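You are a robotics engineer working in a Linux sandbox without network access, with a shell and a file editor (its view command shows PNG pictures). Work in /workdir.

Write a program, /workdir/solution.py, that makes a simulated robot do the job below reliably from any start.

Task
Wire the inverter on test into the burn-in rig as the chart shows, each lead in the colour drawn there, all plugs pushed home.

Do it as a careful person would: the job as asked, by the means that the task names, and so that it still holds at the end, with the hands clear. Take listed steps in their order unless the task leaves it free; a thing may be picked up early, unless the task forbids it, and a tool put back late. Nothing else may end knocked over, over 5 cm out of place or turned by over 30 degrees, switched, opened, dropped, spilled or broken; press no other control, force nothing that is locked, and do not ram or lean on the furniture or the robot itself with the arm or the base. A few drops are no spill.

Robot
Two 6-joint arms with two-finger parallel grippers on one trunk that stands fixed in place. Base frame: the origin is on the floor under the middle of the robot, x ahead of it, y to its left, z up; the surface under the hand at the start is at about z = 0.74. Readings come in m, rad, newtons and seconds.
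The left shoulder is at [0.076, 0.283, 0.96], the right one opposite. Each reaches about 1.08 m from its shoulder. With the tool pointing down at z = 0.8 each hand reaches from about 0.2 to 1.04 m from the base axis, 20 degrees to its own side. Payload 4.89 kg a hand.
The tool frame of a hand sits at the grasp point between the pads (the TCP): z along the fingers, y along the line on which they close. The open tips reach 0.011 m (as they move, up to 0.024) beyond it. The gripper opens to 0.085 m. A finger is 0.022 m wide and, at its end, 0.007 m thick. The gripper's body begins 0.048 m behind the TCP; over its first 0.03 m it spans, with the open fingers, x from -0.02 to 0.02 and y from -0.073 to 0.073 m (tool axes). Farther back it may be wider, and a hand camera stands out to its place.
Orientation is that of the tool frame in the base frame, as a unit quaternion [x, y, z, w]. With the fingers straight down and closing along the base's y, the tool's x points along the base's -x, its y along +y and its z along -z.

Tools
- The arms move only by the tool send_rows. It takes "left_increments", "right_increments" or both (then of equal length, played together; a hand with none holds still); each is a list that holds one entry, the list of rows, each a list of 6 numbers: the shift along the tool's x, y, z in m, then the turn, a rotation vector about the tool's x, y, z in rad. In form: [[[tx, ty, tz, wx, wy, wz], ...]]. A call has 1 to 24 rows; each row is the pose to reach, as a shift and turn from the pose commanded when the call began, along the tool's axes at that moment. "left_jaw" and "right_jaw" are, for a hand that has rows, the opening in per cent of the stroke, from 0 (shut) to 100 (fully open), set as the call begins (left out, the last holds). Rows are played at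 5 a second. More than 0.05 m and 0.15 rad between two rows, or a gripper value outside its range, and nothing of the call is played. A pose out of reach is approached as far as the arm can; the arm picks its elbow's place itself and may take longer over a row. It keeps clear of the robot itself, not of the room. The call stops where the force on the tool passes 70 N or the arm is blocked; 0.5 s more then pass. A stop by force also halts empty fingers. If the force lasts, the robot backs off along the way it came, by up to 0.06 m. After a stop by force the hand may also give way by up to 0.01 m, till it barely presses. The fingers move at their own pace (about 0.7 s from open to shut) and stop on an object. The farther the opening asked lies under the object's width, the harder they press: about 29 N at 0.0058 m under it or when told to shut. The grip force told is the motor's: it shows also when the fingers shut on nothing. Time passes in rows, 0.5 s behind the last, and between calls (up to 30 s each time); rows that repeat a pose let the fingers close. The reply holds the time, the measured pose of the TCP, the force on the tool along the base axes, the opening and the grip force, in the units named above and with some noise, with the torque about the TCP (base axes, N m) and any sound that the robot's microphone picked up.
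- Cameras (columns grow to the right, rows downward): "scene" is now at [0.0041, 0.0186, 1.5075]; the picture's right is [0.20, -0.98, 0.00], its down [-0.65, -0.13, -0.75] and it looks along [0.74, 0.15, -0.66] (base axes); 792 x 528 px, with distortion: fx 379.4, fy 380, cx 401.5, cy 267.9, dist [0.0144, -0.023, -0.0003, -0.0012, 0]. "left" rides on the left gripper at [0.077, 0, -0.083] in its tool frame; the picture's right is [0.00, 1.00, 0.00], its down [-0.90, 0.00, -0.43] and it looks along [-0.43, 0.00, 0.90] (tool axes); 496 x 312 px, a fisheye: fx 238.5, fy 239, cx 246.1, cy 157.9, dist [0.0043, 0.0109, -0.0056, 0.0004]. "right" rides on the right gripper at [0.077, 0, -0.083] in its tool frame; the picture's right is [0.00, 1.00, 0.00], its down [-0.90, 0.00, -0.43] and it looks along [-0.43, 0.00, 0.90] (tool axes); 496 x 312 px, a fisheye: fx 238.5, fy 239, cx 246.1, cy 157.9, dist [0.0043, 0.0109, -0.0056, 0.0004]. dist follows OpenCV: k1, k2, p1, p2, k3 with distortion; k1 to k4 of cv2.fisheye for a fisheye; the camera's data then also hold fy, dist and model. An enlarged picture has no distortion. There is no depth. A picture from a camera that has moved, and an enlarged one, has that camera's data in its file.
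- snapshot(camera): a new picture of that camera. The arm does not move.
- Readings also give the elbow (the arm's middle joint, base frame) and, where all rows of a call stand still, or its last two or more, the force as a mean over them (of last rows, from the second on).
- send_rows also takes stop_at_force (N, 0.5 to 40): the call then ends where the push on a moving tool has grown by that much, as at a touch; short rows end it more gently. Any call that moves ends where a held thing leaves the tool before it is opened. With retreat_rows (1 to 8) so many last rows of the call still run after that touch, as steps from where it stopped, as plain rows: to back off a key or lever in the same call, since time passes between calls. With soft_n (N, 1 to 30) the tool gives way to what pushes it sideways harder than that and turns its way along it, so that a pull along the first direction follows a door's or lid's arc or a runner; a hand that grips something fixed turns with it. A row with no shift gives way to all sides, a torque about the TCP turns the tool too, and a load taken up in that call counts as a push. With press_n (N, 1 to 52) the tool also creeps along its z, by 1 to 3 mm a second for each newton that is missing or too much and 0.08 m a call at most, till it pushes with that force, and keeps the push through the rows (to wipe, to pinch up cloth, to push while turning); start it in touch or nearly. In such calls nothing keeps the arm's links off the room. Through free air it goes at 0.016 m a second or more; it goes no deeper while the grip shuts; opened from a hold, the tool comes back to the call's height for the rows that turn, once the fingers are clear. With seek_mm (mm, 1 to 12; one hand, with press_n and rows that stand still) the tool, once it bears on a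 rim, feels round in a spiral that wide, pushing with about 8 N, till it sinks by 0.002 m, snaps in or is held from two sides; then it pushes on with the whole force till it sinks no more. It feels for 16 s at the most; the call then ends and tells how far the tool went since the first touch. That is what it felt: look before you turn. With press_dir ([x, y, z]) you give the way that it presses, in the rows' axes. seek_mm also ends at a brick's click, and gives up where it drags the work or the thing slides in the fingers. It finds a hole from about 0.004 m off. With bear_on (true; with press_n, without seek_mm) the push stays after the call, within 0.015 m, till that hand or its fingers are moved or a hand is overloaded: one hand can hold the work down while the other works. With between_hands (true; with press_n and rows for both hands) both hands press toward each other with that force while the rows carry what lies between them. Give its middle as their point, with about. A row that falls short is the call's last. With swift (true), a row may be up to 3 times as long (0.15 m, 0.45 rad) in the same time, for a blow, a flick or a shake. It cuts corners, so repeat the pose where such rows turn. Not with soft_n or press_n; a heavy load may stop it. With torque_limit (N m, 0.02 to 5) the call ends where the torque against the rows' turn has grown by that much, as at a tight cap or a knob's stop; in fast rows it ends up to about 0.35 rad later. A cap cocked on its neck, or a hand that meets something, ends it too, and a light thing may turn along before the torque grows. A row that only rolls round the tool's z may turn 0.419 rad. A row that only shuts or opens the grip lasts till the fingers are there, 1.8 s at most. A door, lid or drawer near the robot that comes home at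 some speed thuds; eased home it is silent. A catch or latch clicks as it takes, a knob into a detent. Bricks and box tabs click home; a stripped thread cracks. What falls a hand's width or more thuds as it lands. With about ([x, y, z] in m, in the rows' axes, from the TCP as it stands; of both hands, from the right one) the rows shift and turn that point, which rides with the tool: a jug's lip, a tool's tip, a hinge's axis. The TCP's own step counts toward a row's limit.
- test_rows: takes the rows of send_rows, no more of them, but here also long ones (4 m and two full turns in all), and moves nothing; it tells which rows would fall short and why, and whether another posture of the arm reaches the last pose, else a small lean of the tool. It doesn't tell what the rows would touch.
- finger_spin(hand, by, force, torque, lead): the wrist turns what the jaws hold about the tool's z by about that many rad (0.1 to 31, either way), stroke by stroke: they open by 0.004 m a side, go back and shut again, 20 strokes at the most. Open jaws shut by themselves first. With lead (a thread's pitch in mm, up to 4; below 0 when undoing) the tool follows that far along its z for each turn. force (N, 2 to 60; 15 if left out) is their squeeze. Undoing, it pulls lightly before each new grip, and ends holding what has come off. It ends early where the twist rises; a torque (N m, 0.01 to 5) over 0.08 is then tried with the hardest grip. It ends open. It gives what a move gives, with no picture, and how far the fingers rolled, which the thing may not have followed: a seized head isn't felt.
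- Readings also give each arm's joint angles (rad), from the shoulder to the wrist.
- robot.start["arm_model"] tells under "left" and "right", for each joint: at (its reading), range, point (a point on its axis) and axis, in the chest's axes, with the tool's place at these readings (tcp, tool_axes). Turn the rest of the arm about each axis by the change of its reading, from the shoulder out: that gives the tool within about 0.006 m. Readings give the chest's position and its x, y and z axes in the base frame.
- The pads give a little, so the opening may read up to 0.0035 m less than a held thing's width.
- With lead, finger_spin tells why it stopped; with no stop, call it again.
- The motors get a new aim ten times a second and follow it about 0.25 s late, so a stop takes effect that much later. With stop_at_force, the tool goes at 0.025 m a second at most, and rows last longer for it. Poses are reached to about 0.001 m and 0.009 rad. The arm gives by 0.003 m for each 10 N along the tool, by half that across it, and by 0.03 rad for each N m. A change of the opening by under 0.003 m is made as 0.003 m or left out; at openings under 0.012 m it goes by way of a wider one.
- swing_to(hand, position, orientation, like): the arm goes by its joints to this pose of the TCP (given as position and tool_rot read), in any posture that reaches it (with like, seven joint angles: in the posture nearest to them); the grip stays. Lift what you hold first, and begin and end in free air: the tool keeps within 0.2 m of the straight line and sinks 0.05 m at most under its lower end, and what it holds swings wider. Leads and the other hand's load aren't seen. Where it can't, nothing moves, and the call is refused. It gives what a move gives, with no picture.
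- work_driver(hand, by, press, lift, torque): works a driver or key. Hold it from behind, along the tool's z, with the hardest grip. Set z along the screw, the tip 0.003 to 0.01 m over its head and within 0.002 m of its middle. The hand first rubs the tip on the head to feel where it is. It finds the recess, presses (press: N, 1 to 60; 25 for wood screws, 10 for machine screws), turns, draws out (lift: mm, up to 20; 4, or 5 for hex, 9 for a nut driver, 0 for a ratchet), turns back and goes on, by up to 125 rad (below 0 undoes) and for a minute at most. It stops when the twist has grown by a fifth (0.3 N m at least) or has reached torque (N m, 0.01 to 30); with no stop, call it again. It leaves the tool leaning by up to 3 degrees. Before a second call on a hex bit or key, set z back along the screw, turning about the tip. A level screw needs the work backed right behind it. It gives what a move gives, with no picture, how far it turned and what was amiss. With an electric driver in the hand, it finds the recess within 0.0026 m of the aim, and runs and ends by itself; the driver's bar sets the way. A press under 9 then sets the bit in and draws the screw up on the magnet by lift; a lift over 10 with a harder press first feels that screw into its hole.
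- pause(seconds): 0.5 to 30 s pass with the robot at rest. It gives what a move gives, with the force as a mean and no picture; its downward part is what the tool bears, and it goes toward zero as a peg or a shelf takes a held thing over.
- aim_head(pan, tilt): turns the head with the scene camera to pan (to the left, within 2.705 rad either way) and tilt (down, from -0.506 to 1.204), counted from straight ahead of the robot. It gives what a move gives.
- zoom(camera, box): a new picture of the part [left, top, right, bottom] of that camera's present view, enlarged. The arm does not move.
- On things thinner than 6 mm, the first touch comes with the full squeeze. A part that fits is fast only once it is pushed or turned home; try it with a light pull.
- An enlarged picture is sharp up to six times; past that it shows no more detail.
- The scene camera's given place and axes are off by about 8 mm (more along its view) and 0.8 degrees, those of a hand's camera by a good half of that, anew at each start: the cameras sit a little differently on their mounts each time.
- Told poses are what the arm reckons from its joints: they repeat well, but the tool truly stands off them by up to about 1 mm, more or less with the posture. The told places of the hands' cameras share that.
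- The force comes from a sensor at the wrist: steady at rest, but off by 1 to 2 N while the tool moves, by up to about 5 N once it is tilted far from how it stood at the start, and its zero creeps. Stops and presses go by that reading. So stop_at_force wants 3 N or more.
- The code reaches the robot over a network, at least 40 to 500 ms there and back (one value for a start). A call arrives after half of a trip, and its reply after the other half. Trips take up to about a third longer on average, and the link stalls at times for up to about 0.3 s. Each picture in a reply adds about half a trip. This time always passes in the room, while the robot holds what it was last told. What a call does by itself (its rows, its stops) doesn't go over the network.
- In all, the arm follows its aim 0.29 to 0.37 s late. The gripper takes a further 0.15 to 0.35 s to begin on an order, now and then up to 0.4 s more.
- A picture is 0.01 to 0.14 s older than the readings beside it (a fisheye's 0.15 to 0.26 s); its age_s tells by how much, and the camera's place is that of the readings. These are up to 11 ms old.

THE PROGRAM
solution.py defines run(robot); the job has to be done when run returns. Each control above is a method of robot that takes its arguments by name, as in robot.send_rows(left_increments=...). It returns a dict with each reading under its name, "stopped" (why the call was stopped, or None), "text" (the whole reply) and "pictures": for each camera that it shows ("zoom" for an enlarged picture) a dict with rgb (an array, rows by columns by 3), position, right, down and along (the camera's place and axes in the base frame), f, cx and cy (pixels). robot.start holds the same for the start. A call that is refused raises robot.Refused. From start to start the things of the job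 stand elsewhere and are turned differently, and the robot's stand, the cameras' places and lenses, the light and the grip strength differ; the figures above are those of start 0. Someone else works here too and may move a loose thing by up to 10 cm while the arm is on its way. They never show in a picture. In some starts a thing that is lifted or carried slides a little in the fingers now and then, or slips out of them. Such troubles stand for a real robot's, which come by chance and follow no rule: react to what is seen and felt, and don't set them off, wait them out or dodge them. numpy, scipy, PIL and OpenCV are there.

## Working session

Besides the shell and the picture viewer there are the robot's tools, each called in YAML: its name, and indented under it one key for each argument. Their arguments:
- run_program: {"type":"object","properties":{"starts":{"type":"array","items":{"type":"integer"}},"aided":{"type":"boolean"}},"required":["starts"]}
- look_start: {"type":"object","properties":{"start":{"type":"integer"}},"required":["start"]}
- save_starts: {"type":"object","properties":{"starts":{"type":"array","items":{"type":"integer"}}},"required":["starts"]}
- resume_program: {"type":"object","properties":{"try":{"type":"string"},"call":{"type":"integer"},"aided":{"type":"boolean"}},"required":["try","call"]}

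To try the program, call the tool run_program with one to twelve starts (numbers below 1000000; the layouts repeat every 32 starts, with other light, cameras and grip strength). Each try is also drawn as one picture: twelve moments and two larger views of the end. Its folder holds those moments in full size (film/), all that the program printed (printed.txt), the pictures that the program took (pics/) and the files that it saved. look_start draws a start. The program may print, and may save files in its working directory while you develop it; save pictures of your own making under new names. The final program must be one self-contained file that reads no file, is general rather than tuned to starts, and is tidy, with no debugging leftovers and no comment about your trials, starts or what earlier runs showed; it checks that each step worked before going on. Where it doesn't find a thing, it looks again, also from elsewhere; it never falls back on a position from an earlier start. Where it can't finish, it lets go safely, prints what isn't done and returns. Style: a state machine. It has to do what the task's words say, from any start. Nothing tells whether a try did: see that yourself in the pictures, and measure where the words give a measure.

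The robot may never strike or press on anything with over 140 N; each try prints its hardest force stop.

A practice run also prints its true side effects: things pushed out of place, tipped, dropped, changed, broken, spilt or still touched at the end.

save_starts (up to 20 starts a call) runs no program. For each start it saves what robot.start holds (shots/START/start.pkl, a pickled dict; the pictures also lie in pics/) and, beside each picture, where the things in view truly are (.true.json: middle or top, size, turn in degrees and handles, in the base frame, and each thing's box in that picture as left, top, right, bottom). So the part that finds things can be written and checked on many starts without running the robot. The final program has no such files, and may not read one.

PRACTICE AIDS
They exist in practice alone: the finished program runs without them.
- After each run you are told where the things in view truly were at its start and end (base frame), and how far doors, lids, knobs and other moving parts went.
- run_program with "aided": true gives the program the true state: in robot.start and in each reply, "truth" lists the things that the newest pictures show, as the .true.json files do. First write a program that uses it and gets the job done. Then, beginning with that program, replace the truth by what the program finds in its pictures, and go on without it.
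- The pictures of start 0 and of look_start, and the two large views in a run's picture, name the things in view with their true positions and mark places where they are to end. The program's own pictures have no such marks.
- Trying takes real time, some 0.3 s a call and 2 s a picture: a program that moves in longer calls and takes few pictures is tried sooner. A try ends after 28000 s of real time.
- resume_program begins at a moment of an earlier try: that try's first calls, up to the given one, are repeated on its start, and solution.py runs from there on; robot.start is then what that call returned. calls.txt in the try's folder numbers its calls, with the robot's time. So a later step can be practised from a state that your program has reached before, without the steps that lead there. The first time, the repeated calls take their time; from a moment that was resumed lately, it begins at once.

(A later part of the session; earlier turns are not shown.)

View /workdir/v/a.png

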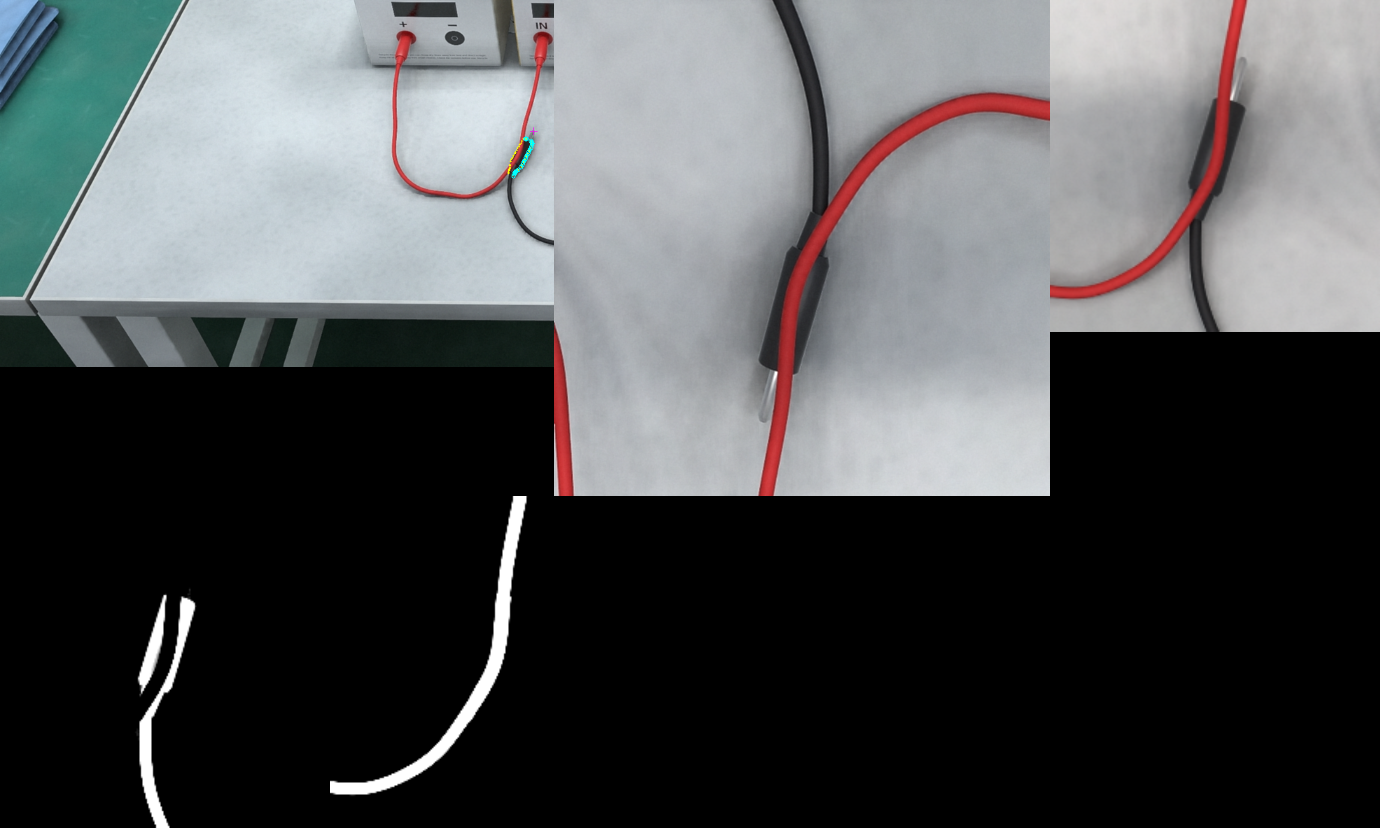

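```bash
cd /workdir && wc -l src/*.py && cat src/e_job.py
```

```text
  167 src/a_head.py
  485 src/b_vision.py
  172 src/c_robot.py
  277 src/d_plan.py
  489 src/e_job.py
   50 src/z_dev.py
 1640 total


# ---------------------------------------------------------------- the job

class Job:
    """The state machine.  Each state is a method that returns the next, or None at the end."""

    def __init__(self, robot):
        self.robot = robot
        self.arms = [Arm(robot, "left"), Arm(robot, "right")]
        self.scene, self.scene_pose, self.scene_sighting = Camera(robot, "scene"), None, None
        self.rig, self.plan, self.loose, self.gaps = None, None, [], {}
        self.heard, self.pressed = set(), set()  # sockets whose plugs snapped in; were pressed in silence
        self.seats = {}                          # each plug's gap as first seen after it was pushed
        self.snags = set()                       # sockets whose plugs are first to be drawn elsewhere
        self.fumbled = set()                     # colours whose last plug sat askew in the fingers
        self.draws = []                          # where a plug lay and where its cable was drawn
        self.tries, self.searches = np.zeros(12, int), 0
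        self.arm = self.plug = self.socket = self.grip = self.overhead = None
        self.held = self.backing = self.hole = self.clearance = self.misses = None

    @property
    def filled(self):
        return set(self.gaps)

    def run(self):
        state, refusals = self.locate_rig, 0
        while state and refusals < 5:
            try:
                state = state()
            except self.robot.Refused as refusal:
                print(f"The robot refused a call: {refusal}")
                refusals += 1
                state = self.let_go if self.arm and refusals < 4 else self.give_up

    def report(self, what):
        print(f"{NAME[self.socket]}: {what}")

    # ---- finding the rig

    def locate_rig(self):
        for arm in self.arms:
            arm.park()
        for pan, tilt in ((0.0, 0.72), (0.15, 0.6), (-0.15, 0.85)):
            self.robot.aim_head(pan=pan, tilt=tilt)
            self.scene_pose = camera_pose(self.robot.snapshot(camera="scene")["pictures"]["scene"])
            for distance in (0.83, 0.7, 1.0):
                guess = Rig(np.array([distance, 0.0, BENCH_HEIGHT + SOCKET_HEIGHT]))
                view = self.scene.look(self.scene_pose, around(guess.sockets, 0.15))
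                self.scene_sighting = sight(view, guess, 0.12, 0.4)
                if len(self.scene_sighting[1]) >= 6:
                    self.rig, _, _ = adjust([self.scene_sighting], guess, [0.3, 0.3, 0.005, 0.1])
                    return self.calibrate
        print("The rig's sockets were not found.")
        return self.give_up

    def calibrate(self):
        """Finds how each camera sits on its mount, and with that the rig's exact place."""
        for arm in self.arms:
            if not any(self.calibrate_hand(arm, back) for back in (0.11, 0.14, 0.17)):
                print(f"The {arm.name} hand's camera did not find the sockets.")
                return self.give_up
            arm.park()
        self.rig = Rig(np.mean([arm.rig.middle for arm in self.arms], 0),
                       np.mean([arm.rig.yaw for arm in self.arms]))
        _, self.scene.fix, _ = adjust([self.scene_sighting], self.rig, [1e-5] * 4)
        return self.survey

    def calibrate_hand(self, arm, back):
        """Looks at the sockets from several sides, and at the fingertips.  Tells whether all agrees."""
        rig, sightings, doubt = self.rig, [], [0.03, 0.03, 0.005, 0.05]
        for left, height, tilt, yaw in ((0.05, 0.12, 0.4, 0.5), (0.12, 0.10, 0.7, 0.0),
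                                        (0.22, 0.15, 0.3, 0.0), (0.30, 0.12, 0.4, -0.5)):
            pose = Pose(rig.on_bench(-back, left * arm.side, height),
                        pointing(rig.yaw + yaw * arm.side, tilt))
            (arm.move if sightings else arm.travel)(pose, opening=STROKE)
            near = rig.on_bench(0, (left + 0.15 * yaw) * arm.side, SOCKET_HEIGHT)
            view = arm.look(around([near + 0.11 * way * rig.left for way in (-1, 1)], 0.04))
            sightings.append(sight(view, rig, 0.04, 0.06))
        print([len(s[1]) for s in sightings], len(self.scene_sighting[1]))  # dev
        sightings = [sighting for sighting in sightings if sighting[1]]
        if len(sightings) < 3:
            return False
        _, arm.camera.fix, _ = adjust(sightings, rig, doubt)
        spot = rig.on_bench(-0.09 - back, 0.4 * arm.side, 0.15)
        arm.move(Pose(spot, pointing(rig.yaw, -0.1)), opening=0.0)
        arm.set_jaws(0.0)
        mark = arm.pose.outer(FINGERTIP_MARK)
        view = arm.look(around(mark, 0.025))
        print("mark", view.pixels(mark), find_fingertips(view, arm.pose), view.pixel_size(mark), arm.camera.fix, arm.pose.position, Rotation.from_matrix(arm.pose.axes).as_quat().round(5).tolist())  # dev
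        if (pixel := find_fingertips(view, arm.pose)) is None:
            return False
        arm.rig, arm.camera.fix, misfit = adjust(sightings, rig, doubt, [(view, mark, pixel)])
        print(arm.rig, arm.camera.fix, misfit)  # dev
        return misfit < 0.8

    # ---- finding the plugs

    def missing(self, colour):
        """How many plugs of this colour are neither in a socket nor found on the bench."""
        return (sum(COLOUR[i] == colour for i in range(12) if i not in self.gaps)
                - sum(plug.colour == colour for plug in self.loose))

    def gather(self, plan, views):
        """Adds the missing plugs that the map shows.  Tells whether all are found now."""
        for colour in filter(self.missing, COLOURS):
            known = [plug.middle for plug in self.loose]
            known += [plan.flattened(self.rig.seated(i).at(along - gap)) for i, gap in self.gaps.items()
                      if COLOUR[i] == colour for along in np.linspace(TAIL, FACE, 9)]
            new = [plug for plug in loose_plugs(plan, views, colour)
                   if all(np.linalg.norm(plug.middle - point) > 0.01 for point in known)]
            self.loose += new[:self.missing(colour)]
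        self.plan.add_pins(self.loose)
        return not any(map(self.missing, COLOURS))

    def survey(self):
        """Finds which sockets are filled and where the loose plugs lie."""
        for arm in self.arms:
            arm.park()
        rig = self.rig
        corners = np.array([rig.on_bench(depth, left) for left in (-0.21, 0.21) for depth in (-0.33, 0.1)])
        views = [self.scene.look(self.scene_pose, corners + left * rig.left) for left in (0.0, 0.38, -0.38)]
        self.plan = Plan(views, rig, rig.on_bench(-0.36, -0.6), rig.on_bench(0.05, 0.6), 0.001)
        self.gaps = {i: gap for i in range(12) if (gap := standing_out(views, rig, i)) is not None}
        self.seats = {i: self.seats.get(i, max(gap, 0)) for i, gap in self.gaps.items()}
        print("filled", {i: round(1e3 * g, 1) for i, g in self.gaps.items()})  # dev
        self.loose = []
        return self.choose if self.gather(self.plan, views) or self.searches >= PATIENCE else self.search

    def search(self):
        """Looks for the missing plugs from above, with the hands' cameras."""
        self.searches += 1
        print("Missing: ", [c for c in COLOURS if self.missing(c)])  # dev
        near = np.mean([OFFSET[-1] / 2 - OFFSET[i] for i in range(12) if self.missing(COLOUR[i])])
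        for left in sorted((0.36, 0.12, -0.12, -0.36), key=lambda left: abs(left - near)):
            arm = self.arms[left < 0]
            self.arms[left > 0].park()
            if self.gather(self.map_from_above(arm, left), [self.overhead]):
                break
        for arm in self.arms:
            arm.park()
        return self.choose

    def map_from_above(self, arm, left):
        """A hand's map of the whole depth of the bench at this place along the rig."""
        spot = arm.rig.on_bench(-BENCH_DEPTH / 2, left)
        self.overhead = arm.look_down(spot - 0.02 * arm.rig.inward + 0.35 * UP, -0.1, around(spot, 0.17))
        return Plan([self.overhead], arm.rig, spot - 0.17, spot + 0.17, 0.001)

    def choose(self):
        for socket in self.unseated():
            if self.tries[socket] < PATIENCE:
                self.socket, self.arm = socket, self.nearest_arm([self.rig.seated(socket)])
                self.tries[socket] += 1
                del self.seats[socket]
                jammed = socket in self.pressed - self.heard and self.tries[socket] < PATIENCE - 2
                return self.unplug if jammed else self.reach_back
        options = [option for option in moves(self.plan, self.loose, self.filled)
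                   if self.tries[option[2]] < PATIENCE]
        if not options:
            return self.reel_in if self.unseated() or len(self.filled) < 12 else self.finish
        _, self.plug, self.socket = min(options, key=lambda option: option[0] + 0.5 * self.tries[option[2]])
        self.arm = self.nearest_arm([self.plug, self.rig.seated(self.socket)])
        self.tries[self.socket] += 1
        print("==", self.socket, self.arm.name, self.plug.middle, round(np.degrees(self.plug.yaw)), [(round(o[0], 1), o[2]) for o in options])  # dev
        return self.inspect

    def unseated(self):
        """The sockets whose plugs were not heard to snap in, stand out, or have crept out since."""
        return [i for i, gap in self.gaps.items()
                if i not in self.heard or gap > (PROVEN_GAP if i in self.pressed else HOME_GAP)
                or gap > self.seats.get(i, gap) + CREEP]

    def nearest_arm(self, plugs):
        poses = [Grip(plug.middle, plug.yaw, WORK_TILT, 0).pose for plug in plugs]
        return min(self.arms, key=lambda arm: max(np.linalg.norm(arm.wrist(pose)) for pose in poses))

    # ---- picking a plug up

    def find_again(self, plan):
        """Finds the chosen plug in the hand's map.  Tells whether it is still there."""
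        off = {plug: np.linalg.norm(plug.middle - self.plug.middle) for plug in plan.plugs(self.plug.colour)}
        if min(off.values(), default=1) > 0.015:
            self.report("the plug is no longer where it was seen")
            return False
        self.loose.remove(self.plug)
        self.plug, _ = fit_plug([self.overhead], min(off, key=off.get), [0.002, 0.002, 0.0002, 0.1, 0.005])
        self.loose.append(self.plug)
        plan.add_pins(self.loose)
        return True

    def vain_draws(self):
        """The points at which a cable was drawn while the chosen plug lay where it still does."""
        return [point for middle, point in self.draws if np.linalg.norm(middle - self.plug.middle) < 0.012]

    def inspect(self):
        """Looks at the plug from above, and picks a grip on it."""
        arm, rig, spot = self.arm, self.arm.rig, self.plug.at(WAIST)
        self.overhead = arm.look_down(spot - 0.04 * rig.inward + 0.26 * UP, 0.1, around(spot, 0.06))
        plan = Plan([self.overhead], rig, spot - 0.055, spot + 0.055, 0.0005)
        if not self.find_again(plan):
            return self.survey
        self.grip, cost = plug_grip(plan, self.plug, fixed_things(rig, self.filled))
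        self.backing = 0.03 * overhung(plan, self.plug)
        print("inspect", self.plug.middle, self.grip, round(cost, 2), "backing", self.backing)  # dev
        bearable = 0.7 + 0.3 * self.tries[self.socket] + 2 * len(self.vain_draws())
        if cost > bearable or self.socket in self.snags or not arm.reaches(self.grip.pose):
            self.snags.discard(self.socket)
            return self.draw_clear
        return self.grasp

    def set_down_fingers(self, grip):
        """Lowers the open fingers till they touch.  Tells whether they got low enough for the grip."""
        arm, pose = self.arm, grip.pose
        arm.move(pose.shifted(0.006 * UP), pose.shifted(-0.004 * UP), pace=[0.005, 0.0013],
                 opening=grip.opening, stop_at_force=4)
        print("touch", arm.pose.position - pose.position, bool(arm.stopped))  # dev
        if arm.pose.position[2] > pose.position[2] + 0.0055:
            self.report("the fingers came down on something")
            return False
        return True

    def draw_clear(self):
        """Draws a plug that the fingers cannot get at out into the open, by its cable."""
        self.report("no room to grip the plug, drawing it clear")
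        arm = min(self.arms, key=lambda arm: np.linalg.norm(self.plug.middle[:2] - arm.foot))
        if arm is not self.arm:
            self.arm.park()
        self.arm, rig = arm, arm.rig
        plan = self.map_from_above(arm, (self.plug.middle - rig.middle) @ rig.left)
        return self.draw(plan) if self.find_again(plan) else self.survey

    def reel_in(self):
        """Draws in the cable of a plug that was not found, as when it hangs over the bench's edge."""
        for socket in (MATE[i] for i in self.filled if MATE[i] not in self.filled):
            if self.missing(COLOUR[socket]) and self.tries[socket] < PATIENCE:
                self.socket, self.plug = socket, self.plan.far_end(self.rig.seated(MATE[socket]))
                self.arm = self.nearest_arm([self.plug])
                self.tries[socket] += 1
                self.report("the plug is not to be seen, drawing its cable in")
                return self.draw(self.plan)
        return self.give_up

    def draw(self, plan):
        arm, rig, mate = self.arm, self.arm.rig, MATE[self.socket]
        anchor = rig.seated(mate).at(TAIL) if mate in self.filled else None
        shift = plan_shift(plan, self.plug, fixed_things(rig, self.filled), arm,
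                           rig.sockets[self.socket], anchor, self.vain_draws())
        self.draws.append((self.plug.middle, shift[0].point if shift else self.plug.middle))
        if shift is None:
            return self.survey
        grip, goal = shift[0], shift[1].pose
        entry = grip.entry or grip
        arm.travel(entry.pose.shifted(0.06 * UP), entry.pose.shifted(0.03 * UP), opening=entry.opening)
        if grip.entry:
            arm.move(entry.pose.shifted(0.008 * UP), pace=0.005, stop_at_force=4)
            arm.set_jaws(grip.opening)
        if self.set_down_fingers(grip):
            arm.set_jaws(0.0, 0.0005 * UP)
            print("cable", arm.width)  # dev
            if 0.001 < arm.width < 0.007:
                arm.move(grip.pose.shifted(0.008 * UP), goal.shifted(0.008 * UP), goal.shifted(0.002 * UP),
                         pace=[0.004, 0.01, 0.003], stop_at_force=8)
                print("drawn", arm.pose.position - goal.position, arm.force, arm.width, bool(arm.stopped))  # dev
        return self.withdraw

    def lean_with(self, plug):
        """Leans the grip as far as the plug's tail is raised.  Tells whether the hand has room for that."""
        arm, point = self.arm, self.grip.point + plug.at(WAIST) - self.plug.at(WAIST)
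        self.grip = grip = Grip(point, self.grip.yaw, WORK_TILT + plug.pitch, self.grip.opening)
        if hand_hits(grip.pose, grip.opening, fixed_things(arm.rig, self.filled)):
            return False
        return arm.reaches(grip.pose) and arm.move(grip.pose.shifted(0.025 * UP), pace=0.015)

    def grasp(self):
        arm, hover = self.arm, self.grip.pose.shifted(0.03 * UP)
        arm.travel(hover.shifted(0.03 * UP), hover, opening=self.grip.opening + 0.004)
        view = arm.look(around(self.plug.at(np.array([TAIL, FACE])), 0.012))
        plug = find_lying_plug([self.overhead, view], self.plug, self.plug.colour in self.fumbled)
        if fit_plug([view], plug, [0.001, 0.001, 0.001, 0.02, 0.02])[1] < 0.25:
            self.report("the plug has moved")
            return self.withdraw
        if plug.pitch < -0.12 and not self.lean_with(plug):
            self.report("no room to grip the plug as it stands")
            self.snags.add(self.socket)
            return self.withdraw
        if not self.set_down_fingers(self.grip):
            return self.withdraw
        arm.set_jaws(0.0, 0.0003 * UP)
        if not 0.0095 < arm.width < 0.0135:
            print("width", arm.width)  # dev
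            self.report("the fingers did not close on the plug alone")
            return self.withdraw
        self.held, self.misses = centred(plug.seen_from(arm.pose)), 0
        return self.carry

    # ---- putting it in

    def presenting(self, tip):
        """The pose at which the held plug points straight at the panels with its tip here."""
        axes = pointing(self.arm.rig.yaw, WORK_TILT)
        axes = turned(np.clip(np.cross(axes @ self.held.axis, self.arm.rig.inward), -0.25, 0.15)) @ axes
        return Pose(tip - axes @ self.held.at(TIP), axes)

    def lost_plug(self):
        """The state to go on with if the plug's body has left the fingers, else None."""
        if self.arm.width > 0.009:
            return None
        self.report("the plug slipped out of the fingers")
        return self.put_back if self.arm.width > 0.002 else self.let_go

    def snagged(self):
        """The state to go on with if a pull stopped the last move, else None."""
        if not self.arm.stopped:
            return None
        self.report("a cable holds the hand back")
        self.snags.add(self.socket)
        return self.put_back

    def carry(self):
        """Takes the plug to its socket, first backing it out from under a cable if need be."""
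        arm, rig = self.arm, self.arm.rig
        socket = rig.sockets[self.socket]
        if self.backing:
            low = arm.pose.shifted(0.005 * UP)
            arm.move(low, low.shifted(-self.backing * self.plug.axis), pace=0.005, stop_at_force=SNAG_FORCE)
        if not arm.stopped and arm.move(arm.pose.shifted(0.012 * UP), pace=0.006):
            arm.move(arm.pose.shifted(0.055 * UP), self.presenting(socket - 0.045 * rig.inward + 0.03 * UP),
                     self.presenting(socket - 0.02 * rig.inward), pace=0.02, stop_at_force=SNAG_FORCE)
        print("carried", arm.force, arm.width) if np.linalg.norm(arm.force) > 2.5 or arm.width < 0.011 else 0  # dev
        return self.lost_plug() or self.snagged() or self.aim

    def aim(self):
        """Finds the plug and the hole in one picture."""
        arm, rig = self.arm, self.arm.rig
        socket = rig.sockets[self.socket]
        view = arm.look(around([arm.pose.outer(self.held.at(TAIL - 0.006)), socket], 0.012))
        expected = self.held.carried_by(arm.pose)
        plug, agreement = find_held_plug(view, expected)
        self.held = plug.seen_from(arm.pose)
        again = plug.colour in self.fumbled
        askew = abs(self.presenting(socket).axes[2] @ self.held.axis) > 0.06
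        if askew or agreement < (0.5 if again else 0.63):
            self.report("the plug has turned in the fingers")
            self.fumbled.add(plug.colour)
            if again:
                self.snags.add(self.socket)
            return self.put_back
        hole = find_hole(view, rig, socket)
        print("hole", None if hole is None else (hole - socket).round(4)) if hole is None or np.linalg.norm(hole - socket) > 0.001 else 0  # dev
        self.hole = socket if hole is None else hole
        self.clearance = 0.003 + min(2 * np.linalg.norm(plug.at(TIP) - expected.at(TIP)), 0.007)
        return self.enter

    def sunk(self):
        """How far the pin is in its socket."""
        return (self.arm.pose.outer(self.held.at(TIP)) - self.hole) @ self.arm.rig.inward

    def enter(self):
        """Puts the pin half way in, feeling for the hole if it meets the panel."""
        arm, inward = self.arm, self.arm.rig.inward
        before = self.presenting(self.hole - self.clearance * inward + 0.0003 * UP)
        arm.move(before, pace=0.008)
        arm.settle(before)
        arm.tare()
        if state := self.lost_plug():
            return state
        arm.move(before.shifted((self.clearance + 0.01) * inward), pace=0.0015, stop_at_force=14)
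        print("enter", round(self.sunk(), 4), arm.force, bool(arm.stopped))  # dev
        if arm.stopped:
            arm.seek(inward)
            arm.relax()
            print("SEEK", (arm.pose.outer(self.held.at(TIP)) - self.hole).round(4), arm.force, arm.snapped)  # dev
        if self.sunk() > 0.004 or arm.snapped:
            return self.lost_plug() or self.push
        self.report("the pin did not find its hole")
        self.misses += 1
        arm.move(arm.pose.shifted(-0.012 * inward), self.presenting(self.hole - 0.02 * inward), pace=0.006)
        return self.lost_plug() or (self.aim if self.misses < 2 else self.put_back)

    def push(self):
        """Pushes the plug by its body, till it snaps in or the fingers slide on it."""
        arm = self.arm
        self.heard.discard(self.socket)
        self.pressed.discard(self.socket)
        self.fumbled.discard(self.held.colour)
        line = Pose(arm.pose.position, self.presenting(self.hole).axes)
        arm.drive(line, self.held.at(WAIST), arm.rig.inward, TIP - FACE + 0.002 - self.sunk(), 28)
        if arm.snapped:
            self.heard.add(self.socket)
            return self.let_go
        self.gaps[self.socket] = 0.006
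        arm.set_jaws(0.022)
        return self.press_home

    def pressing(self):
        """The pose with the fingers behind the shoulder of a plug that stands out, and their middle."""
        rig, gap = self.arm.rig, self.gaps[self.socket]
        behind = rig.seated(self.socket).at(SHOULDER - gap - FINGER_HALF_WIDTH - 0.001)
        pose = Grip(behind - 0.004 * UP, rig.yaw, PRESS_TILT, 0.022).pose
        return pose, pose.local(behind)

    def reach_back(self):
        self.report("the plug is not quite home")
        self.arm.travel(self.pressing()[0].shifted(0.04 * UP), opening=0.022)
        return self.press_home

    def press_home(self):
        """Shuts the fingers behind the plug's shoulder, where they cannot slide, and pushes on that."""
        arm, (pose, held_at) = self.arm, self.pressing()
        if arm.move(pose, pace=0.005, stop_at_force=6):
            arm.tare()
            arm.set_jaws(0.0)
            print("relief", arm.width)  # dev
            if arm.width > 0.003:
                line = pose.shifted(0.0005 * min(self.tries[self.socket], 5) * UP)
                arm.drive(line, held_at, arm.rig.inward, self.gaps[self.socket] + 0.007, 45)
                (self.heard if arm.snapped else self.pressed).add(self.socket)
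        return self.let_go

    def unplug(self):
        """Draws out a plug that will not go home, as when a cable is caught behind it."""
        self.report("the plug will not go home, taking it out")
        arm, rig = self.arm, self.arm.rig
        self.pressed.discard(self.socket)
        plug = rig.seated(self.socket)
        plug.middle = plug.at(-self.gaps[self.socket])
        pose = Grip(plug.at(WAIST), rig.yaw, WORK_TILT, 0.022).pose
        arm.travel(pose.shifted(0.04 * UP), opening=0.022)
        if not arm.move(pose, pace=0.005, stop_at_force=6):
            return self.let_go
        arm.set_jaws(0.0)
        self.held = plug.seen_from(arm.pose)
        if not arm.move(pose.shifted(-0.022 * rig.inward), pace=0.003, stop_at_force=40):
            arm.relax()
            return self.let_go
        print("unplugged", arm.width, arm.force)  # dev
        spot = rig.on_bench(-0.11, (plug.middle - rig.middle) @ rig.left, BODY_RADIUS)
        self.grip = Grip(spot, rig.yaw, WORK_TILT, 0.022)
        self.snags.add(self.socket)
        return self.put_back

    def put_back(self):
        """Lays the held plug down on the bench, at the place of the present grip."""
        arm, rig, pose = self.arm, self.arm.rig, self.grip.pose
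        back = np.clip(rig.depth(arm.pose.outer(self.held.at(TIP))) + 0.045, 0, 0.03)
        arm.move(arm.pose.shifted(back * (UP - rig.inward)), pose.shifted(0.065 * UP),
                 pose.shifted(0.035 * UP), pace=0.02, stop_at_force=SNAG_FORCE)
        arm.move(pose.shifted(0.001 * UP), pace=0.004, stop_at_force=5)
        return self.withdraw

    def let_go(self):
        """Opens the fingers at a socket and lifts them off the plug."""
        self.arm.set_jaws(0.022)
        self.arm.move(self.arm.pose.shifted(0.045 * UP - 0.005 * self.rig.inward), pace=0.015)
        return self.withdraw

    def withdraw(self):
        """Lets go and leaves.  A cable that hangs on the hand gets slack and room to fall off."""
        arm, start = self.arm, self.arm.pose
        arm.set_jaws(0.022)
        arm.move(start.shifted(0.02 * UP), pace=0.01, stop_at_force=SNAG_FORCE)
        if arm.leave():
            return self.survey
        spot = start.position + 0.02 * UP - max(self.rig.depth(start.position) + 0.08, 0) * self.rig.inward
        for opening, turn in ((0.06, 0.0), (0.06, 0.6), (0.06, -0.6), (0.0, 0.0), (STROKE, 0.0)):
            self.report("a cable hangs on the hand")
            low = Pose(spot, turned(turn * UP) @ start.axes)
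            above = low.shifted(max(arm.pose.position[2] - spot[2], 0) / 2 * UP)
            arm.move(above, low, pace=0.02, stop_at_force=SNAG_FORCE)
            arm.set_jaws(opening)
            if arm.leave():
                return self.survey
        return self.give_up

    # ---- the end

    def finish(self):
        print("All six leads are in.")

    def give_up(self):
        undone = [NAME[i] for i in range(12) if i not in self.filled or i in self.unseated()]
        print("Not plugged home:", ", ".join(undone))
        for arm in self.arms:
            arm.park(stop_at_force=SNAG_FORCE)


def run(robot):
    Job(robot).run()
```

```bash
cd /workdir && cat src/d_plan.py
```

```text
# ---------------------------------------------------------------- grips

@dataclass
class Grip:
    """Fingers on either side of a point, their tips as low as a plug with its axis there.

    With an `entry` they come down shut at that place, and part the cables as they open.
    """
    point: np.ndarray
    yaw: float
    tilt: float
    opening: float
    entry: "Grip" = None

    @property
    def pose(self):
        axes = pointing(self.yaw, self.tilt)
        rise = FINGER_REACH * np.cos(self.tilt) + FINGER_HALF_WIDTH * abs(np.sin(self.tilt)) - BODY_RADIUS
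        return Pose(self.point + axes[:, 2] * rise / axes[2, 2], axes)

    def clutter(self, plan, colour, radius, aside=0.0):
        """Square millimetres of leads under the fingers and, counted twice, between them.

        Left out are the thing to be gripped, which has this colour and radius and lies
        `aside` off the middle, and its shadow, which may look black.
        """
        outer = self.opening / 2 + FINGER_THICKNESS + 0.001
        along = np.linspace(-1, 1, 25) * (FINGER_HALF_WIDTH + 0.001)
        across = np.arange(-outer, outer + 0.0005, 0.001)
        points = plan.flattened(self.point + along[:, None, None] * heading(self.yaw)
                                + across[:, None] * heading(self.yaw + np.pi / 2))
        off = np.abs(across - aside) - radius
        shares = {name: plan.read(layer, points) for name, layer in plan.shares.items()}
        shares["black"] = shares["black"] * (off < -0.0008)
        foreign = sum(shares.values()) - shares[colour]
        return np.sum(np.where(off < 0.0018, 2 * (foreign > 0.6), plan.read(plan.taken, points, 1.0) > 0.6))


def fixed_things(rig, filled):
    """Points on the rig and on the plugs that sit in it."""
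    lefts = np.arange(-RIG_HALF_WIDTH, RIG_HALF_WIDTH, 0.01)
    section = [(0, height) for height in np.arange(0, RIG_HEIGHT, 0.01)]
    section += [(depth, RIG_HEIGHT) for depth in np.arange(0, 0.1, 0.02)]
    points = [rig.on_bench(depth, lefts[:, None], height) for depth, height in section]
    points += [around(rig.seated(i).at(np.arange(TAIL, FACE, 0.005)), BODY_RADIUS) for i in filled]
    return np.vstack(points)


def hand_hits(pose, opening, points, margin=0.004):
    """Whether the hand or its camera, at this pose or on the way up from it, meets the points."""
    levels = [-0.2, -0.078, -0.048, -0.02, 0.0, FINGER_REACH]
    half_x = [0.045, 0.038, 0.02, 0.015, FINGER_HALF_WIDTH, FINGER_HALF_WIDTH]
    half_y = [0.045, 0.073, 0.066, *(opening / 2 + np.array([0.03, 0.015, FINGER_THICKNESS]))]
    points = points[np.linalg.norm((points - pose.position)[:, :2], axis=1) < 0.17]
    x, y, z = pose.local(np.vstack([points - rise * UP for rise in (0, 0.02, 0.04, 0.07)])).T
    fingers = ((z < FINGER_REACH + margin) & (np.abs(x) < np.interp(z, levels, half_x) + margin)
               & (np.abs(y) < np.interp(z, levels, half_y) + margin))
    camera = (z < -0.055) & (z > -0.15) & (x > 0) & (x < 0.11) & (np.abs(y) < 0.035)
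    return bool(np.any(fingers | camera))


def overlain(plan, plug):
    """For how many millimetres cables lie over a plug's front and pin, where it would lift them."""
    along = np.arange(WAIST + FINGER_HALF_WIDTH, TIP - 0.001, 0.001)
    shares = {name: plan.read(layer, plug.at(along)) for name, layer in plan.shares.items()}
    shares[plug.colour] = shares[plug.colour] * (along > FACE + 0.003)
    return np.sum(sum(shares.values()) > 0.6)


def overhung(plan, plug):
    """Whether a cable shows beside a plug's front or pin, and so may cross above them."""
    beside = np.outer([-0.009, 0.009], heading(plug.yaw + np.pi / 2))
    points = plug.at(np.arange(WAIST, TIP + 0.01, 0.001))[:, None] + beside
    return np.sum(plan.read(plan.taken, points) > 0.6) > 2


def plug_grip(plan, plug, fixed):
    """The best grip on a plug's body for putting it in, and its cost, which is under 1 if clear."""
    best, least = None, np.inf
    for along, opening, aside in itertools.product(WAIST + np.array([0, 0.0025, -0.0025, 0.005]),
                                                   (0.022, 0.018), (0, -0.0015, 0.0015)):
        grip = Grip(plug.at(along) - aside * heading(plug.yaw + np.pi / 2), plug.yaw, WORK_TILT, opening)
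        cost = (grip.clutter(plan, plug.colour, BODY_RADIUS, aside) / 25
                + 40 * abs(along - WAIST) + 25 * (0.022 - opening + abs(aside)))
        if cost < least and not hand_hits(grip.pose, opening, fixed):
            best, least = grip, cost
    return best, least + 0.35 * overlain(plan, plug)


def cable_grip(plan, colour, point, yaw):
    """The grip on a cable at this point, parting the others if that helps, and its clutter."""
    best, radius = Grip(point, yaw, 0.0, 0.018), CABLE_RADIUS + 0.001
    least = direct = best.clutter(plan, colour, radius)
    for aside in (0, -0.004, 0.004, -0.007, 0.007):
        entry = Grip(point - aside * heading(yaw + np.pi / 2), yaw, 0.0, 0.0)
        clutter = entry.clutter(plan, colour, radius, aside) + 0.3 * direct + 10 + 1000 * abs(aside)
        if clutter < least:
            best.entry, least = entry, clutter
    return best, least


def cable_grips(plan, plug, cable, fixed, arm):
    """Grips on the cable behind a plug: (cost, grip, length of cable up to the grip)."""
    for index in range(2, len(cable) - 4, 2):
        point, length = cable[index], 0.005 * index
        way = (cable[index - 2] - cable[index + 2]) * [1, 1, 0]
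        if (plan.read(plan.shares[plug.colour], cable[index - 2:index + 3]).mean() < 0.4
                or not plan.read(plan.bench, point - 0.015 * plan.rig.inward)):
            continue
        for sense in (1, -1):
            grip, clutter = cable_grip(plan, plug.colour, point, np.arctan2(*(sense * way)[1::-1]))
            if arm.reaches(grip.pose) and not any(hand_hits(stage.pose, stage.opening, fixed)
                                                  for stage in (grip.entry, grip) if stage):
                yield clutter / 10 + 15 * length + 0.2 * abs(grip.yaw), grip, length


def plan_shift(plan, plug, fixed, arm, socket, anchor, vain):
    """A way to draw a hemmed-in plug by its cable to open bench: (grip, grip at the goal) or None.

    `anchor` is the tail of the lead's other plug, if that is seated.  `vain` are the points
    at which the cable has been drawn without moving the plug.
    """
    rig, cable = plan.rig, plan.trace(plug)[:30]
    body = plug.at(np.linspace(TAIL, TIP - 0.01, 8))
    own = plan.near(plug.at(np.linspace(TAIL, TIP, 30)), 0.009) | plan.near(cable, 0.006)
    room = ndimage.distance_transform_edt(~ndimage.binary_opening((plan.taken > 0.6) & ~own)) * plan.step
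    steps = np.arange(-0.15, 0.151, 0.01)
    least = 0.025 + 0.02 * min(len(vain), 3)
    shifts = np.array([(x, y, 0) for x in steps for y in steps if least < np.hypot(x, y) < 0.16])

    def crowding(points, wide, narrow):
        return ramp(plan.read(room, points).min(1), wide, narrow)

    def brink(points, margin):
        return np.maximum(margin - BENCH_DEPTH - rig.depth(points), 0)

    choices = []
    for cost, grip, length in cable_grips(plan, plug, cable, fixed, arm):
        cost += sum(3 * ramp(np.linalg.norm(grip.point - point), 0.06, 0.02) for point in vain)
        goals = grip.point + shifts
        way = grip.point + np.linspace(0.1, 1, 20)[:, None] * shifts[:, None]
        meets = plan.read(room, way) < min(plan.read(room, grip.point) - 0.001, 0.008)
        shoving = np.maximum.accumulate(meets, axis=1).mean(1)
        cost = (cost + 1.5 * crowding(way, 0.016, 0.004) + (5 + 40 * shoving) * np.linalg.norm(shifts, axis=1)
                + 5 * np.linalg.norm(goals - socket, axis=1) + 25 * brink(goals, 0.06 + length))
        cost[brink(goals, 0.03) > 0] = np.inf
        if anchor is not None:
            cost[np.linalg.norm(goals - anchor, axis=1) > CABLE_LENGTH - length - 0.06] = np.inf
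        for yaw in (plug.yaw, *(rig.yaw + np.linspace(-1, 1, 5))):
            turn = wrapped(yaw - plug.yaw)
            laid = goals[:, None] + (body - grip.point) @ turned(turn * UP).T
            behind = goals[:, None] + (cable[:round(length / 0.005)] - grip.point) @ turned(turn * UP).T
            total = (cost + 8 * crowding(laid, 0.035, 0.012) + crowding(behind, 0.008, 0.002)
                     + 8 * ramp(rig.depth(laid).max(1), -0.08, -0.04) + abs(turn) * (0.3 + 10 * length)
                     + 2 * max(abs(wrapped(yaw - rig.yaw)) - 0.6, 0) + 100 * brink(laid, 0.05).max(1))
            for best in np.argsort(total)[:3]:
                choices.append((total[best], grip, Grip(goals[best], grip.yaw + turn, 0.0, grip.opening)))
    for cost, grip, goal in sorted(choices, key=lambda choice: choice[0]):
        if (cost < np.inf and arm.reaches(goal.pose) and not hand_hits(goal.pose, goal.opening, fixed)
                and abs(arm.roll(goal.pose) - arm.roll(grip.pose)) < np.pi + 0.3):
            print("shift plan", round(cost, 2), grip, goal)  # dev
            return grip, goal
    return None


def centred(held):
    """A plug in the tool's frame, as the closing fingers centre it."""
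    return Plug(held.colour, held.middle * [1, 0, 1], unit(held.axis * [1, 0, 1]))


# ---------------------------------------------------------------- what to do next

def views_of(views, plug):
    """The first of the views that shows the whole plug."""
    ends = around(plug.at(np.array([TAIL, FACE])), 0.012)[None]
    return [view for view in views if np.isfinite(view.sample(ends)).all()][:1] or views[:1]


def loose_plugs(plan, views, colour):
    """The plugs of this colour on the map, the clearest first."""
    fits = [fit_plug(views_of(views, plug), plug, [0.003, 0.003, 0.0003, 0.1, 0.01])
            for plug in plan.plugs(colour)]
    if len(fits) and min(a for _, a in fits) < 0.7: print("   loose", colour, [(p.middle[:2].round(3), round(np.degrees(p.yaw)), round(a, 2)) for p, a in fits])  # dev
    return [plug for plug, agreement in sorted(fits, key=lambda fit: -fit[1]) if agreement > 0.3]


def standing_out(views, rig, socket):
    """How far the plug in a socket is short of home; None if the socket is empty."""
    home = rig.seated(socket)
    view = views_of(views, home)[0]
    along = np.arange(-0.007, -0.04, -0.0005)

    def strips(plug, *asides):
        across = unit(np.cross(plug.axis, plug.middle - view.eye))
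        return view.sample(plug.at(along) + np.outer(asides, across)[:, None])

    limit = 0.75 * np.percentile(paleness(strips(home, -0.02, -0.014, 0.014, 0.02)), 60, axis=0)
    covered = paleness(strips(home, -0.003, 0, 0.003)) < ndimage.grey_closing(limit, 21)
    if covered[:, along > SHOULDER].mean() < 0.7:
        return None
    fits = []
    for skew in (0, -0.05, 0.05, -0.1, 0.1):
        axis = heading(rig.yaw + skew)
        plug = Plug(home.colour, rig.sockets[socket] - FACE * axis, axis)
        rgb = strips(plug, -0.0047, 0.0047)
        shares = colour_shares(rgb)
        foreign = sum(shares[colour] for colour in COLOURS if colour not in ("black", plug.colour))
        wide = np.all((paleness(rgb) < limit) & (foreign < 0.7), axis=0)
        plug.middle = plug.at(min(along[np.cumsum(wide - 0.5).argmax()] + 0.0205, 0))
        found, agreement = fit_plug([view], plug, [0.002, 0.0005, 0.0002, 0.02, 0.005], 0.002)
        fits.append((agreement - 0.05 * (skew != 0), (home.middle - found.middle) @ home.axis))
    return max(fits)[1]


def leads(plan, loose, filled):
    """Sorts the loose plugs by the lines of the chart: {line: plugs from left to right}."""
    found = {}
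    for colour in COLOURS:
        lines = [line for line in CHART if COLOUR[line[0]] == colour and not filled.issuperset(line)]
        lines.sort(key=filled.isdisjoint)
        plugs = sorted((plug for plug in loose if plug.colour == colour), key=lambda plug: -plug.middle[1])
        if len(lines) == 1:
            found[lines[0]] = plugs
        elif lines:
            ends = [plan.rig.seated(i) for line in lines for i in line if i in filled] + plugs
            links = np.array([plan.links(end, ends) for end in ends]).reshape(len(ends), len(ends))
            print("links", links[np.triu_indices(len(ends), 1)].round(), links.T[np.triu_indices(len(ends), 1)].round())  # dev
            links = np.pad(links + links.T, (0, 4 - len(ends)), constant_values=-30)
            pairing = max((((0, 1), (2, 3)), ((0, 2), (1, 3)), ((0, 3), (1, 2))),
                          key=lambda pairs: sum(links[pair] for pair in pairs))
            for line, pair in zip(lines, pairing):
                found[line] = [plug for plug in plugs if ends.index(plug) in pair]
    return found


def hindrance(rig, line, plugs):
    """How much a finished line of the chart, its loop and its seated ends, will hinder these plugs."""
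    first, second = (rig.seated(i).at(TAIL) for i in line)
    half = np.linalg.norm(second - first) / 2
    sag = np.sqrt(2 * (CABLE_LENGTH / np.pi) ** 2 - half ** 2) - 0.005
    angles = np.linspace(0, np.pi, 40)[:, None]
    loop = (first + second) / 2 + (first - second) / 2 * np.cos(angles) - sag * np.sin(angles) * rig.inward
    total = 0.0
    for plug in plugs:
        gaps = np.linalg.norm((loop - plug.at(WAIST))[:, :2], axis=1)
        offset = plug.middle - (first + second) / 2
        within = np.hypot(offset @ rig.left / half, min(offset @ rig.inward, 0) / sag) < 1
        total += max(ramp(gaps.min(), 0.045, 0.015), 0.4 * within)
        total += 1.5 * ramp(min(gaps[0], gaps[-1]), 0.06, 0.03)
    return total


def moves(plan, loose, filled):
    """The plugs that could go in next: [(cost, plug, socket)].

    A lead that is begun comes first, then the one that leaves the others most room.  A plug
    under loose leads can wait for them to go; one that the rig hems in only gets worse off.
    """
    rig, fixed, options = plan.rig, fixed_things(plan.rig, filled), []
    lines = leads(plan, loose, filled)
    harm = {(a, b): hindrance(rig, a, lines[b]) for a, b in itertools.permutations(lines, 2)}
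    for line, plugs in lines.items():
        ahead = min(sum(harm[pair] for pair in itertools.combinations((line, *order), 2))
                    for order in itertools.permutations(set(lines) - {line}))
        sockets = [i for i in line if i not in filled]
        pairs = zip(plugs, sockets) if len(plugs) == len(sockets) else itertools.product(plugs, sockets)
        grips = {plug: plug_grip(plan, plug, fixed) for plug in plugs}
        blocked = {plug: min(cost / 2, 1) if grip else -0.6 for plug, (grip, cost) in grips.items()}
        for plug, socket in pairs:
            way = rig.sockets[socket] - plug.middle
            crosses = blocked[plug] >= 0 and any(
                0 < (mate.middle - plug.middle)[1] * np.sign(way[1]) < abs(way[1]) + 0.01 for mate in plugs)
            options.append((ahead + 0.5 * (blocked[plug] + sum(blocked.values())) + 0.4 * crosses
                            + np.linalg.norm(way) - 4 * (len(sockets) == 1), plug, socket))
    return options
```

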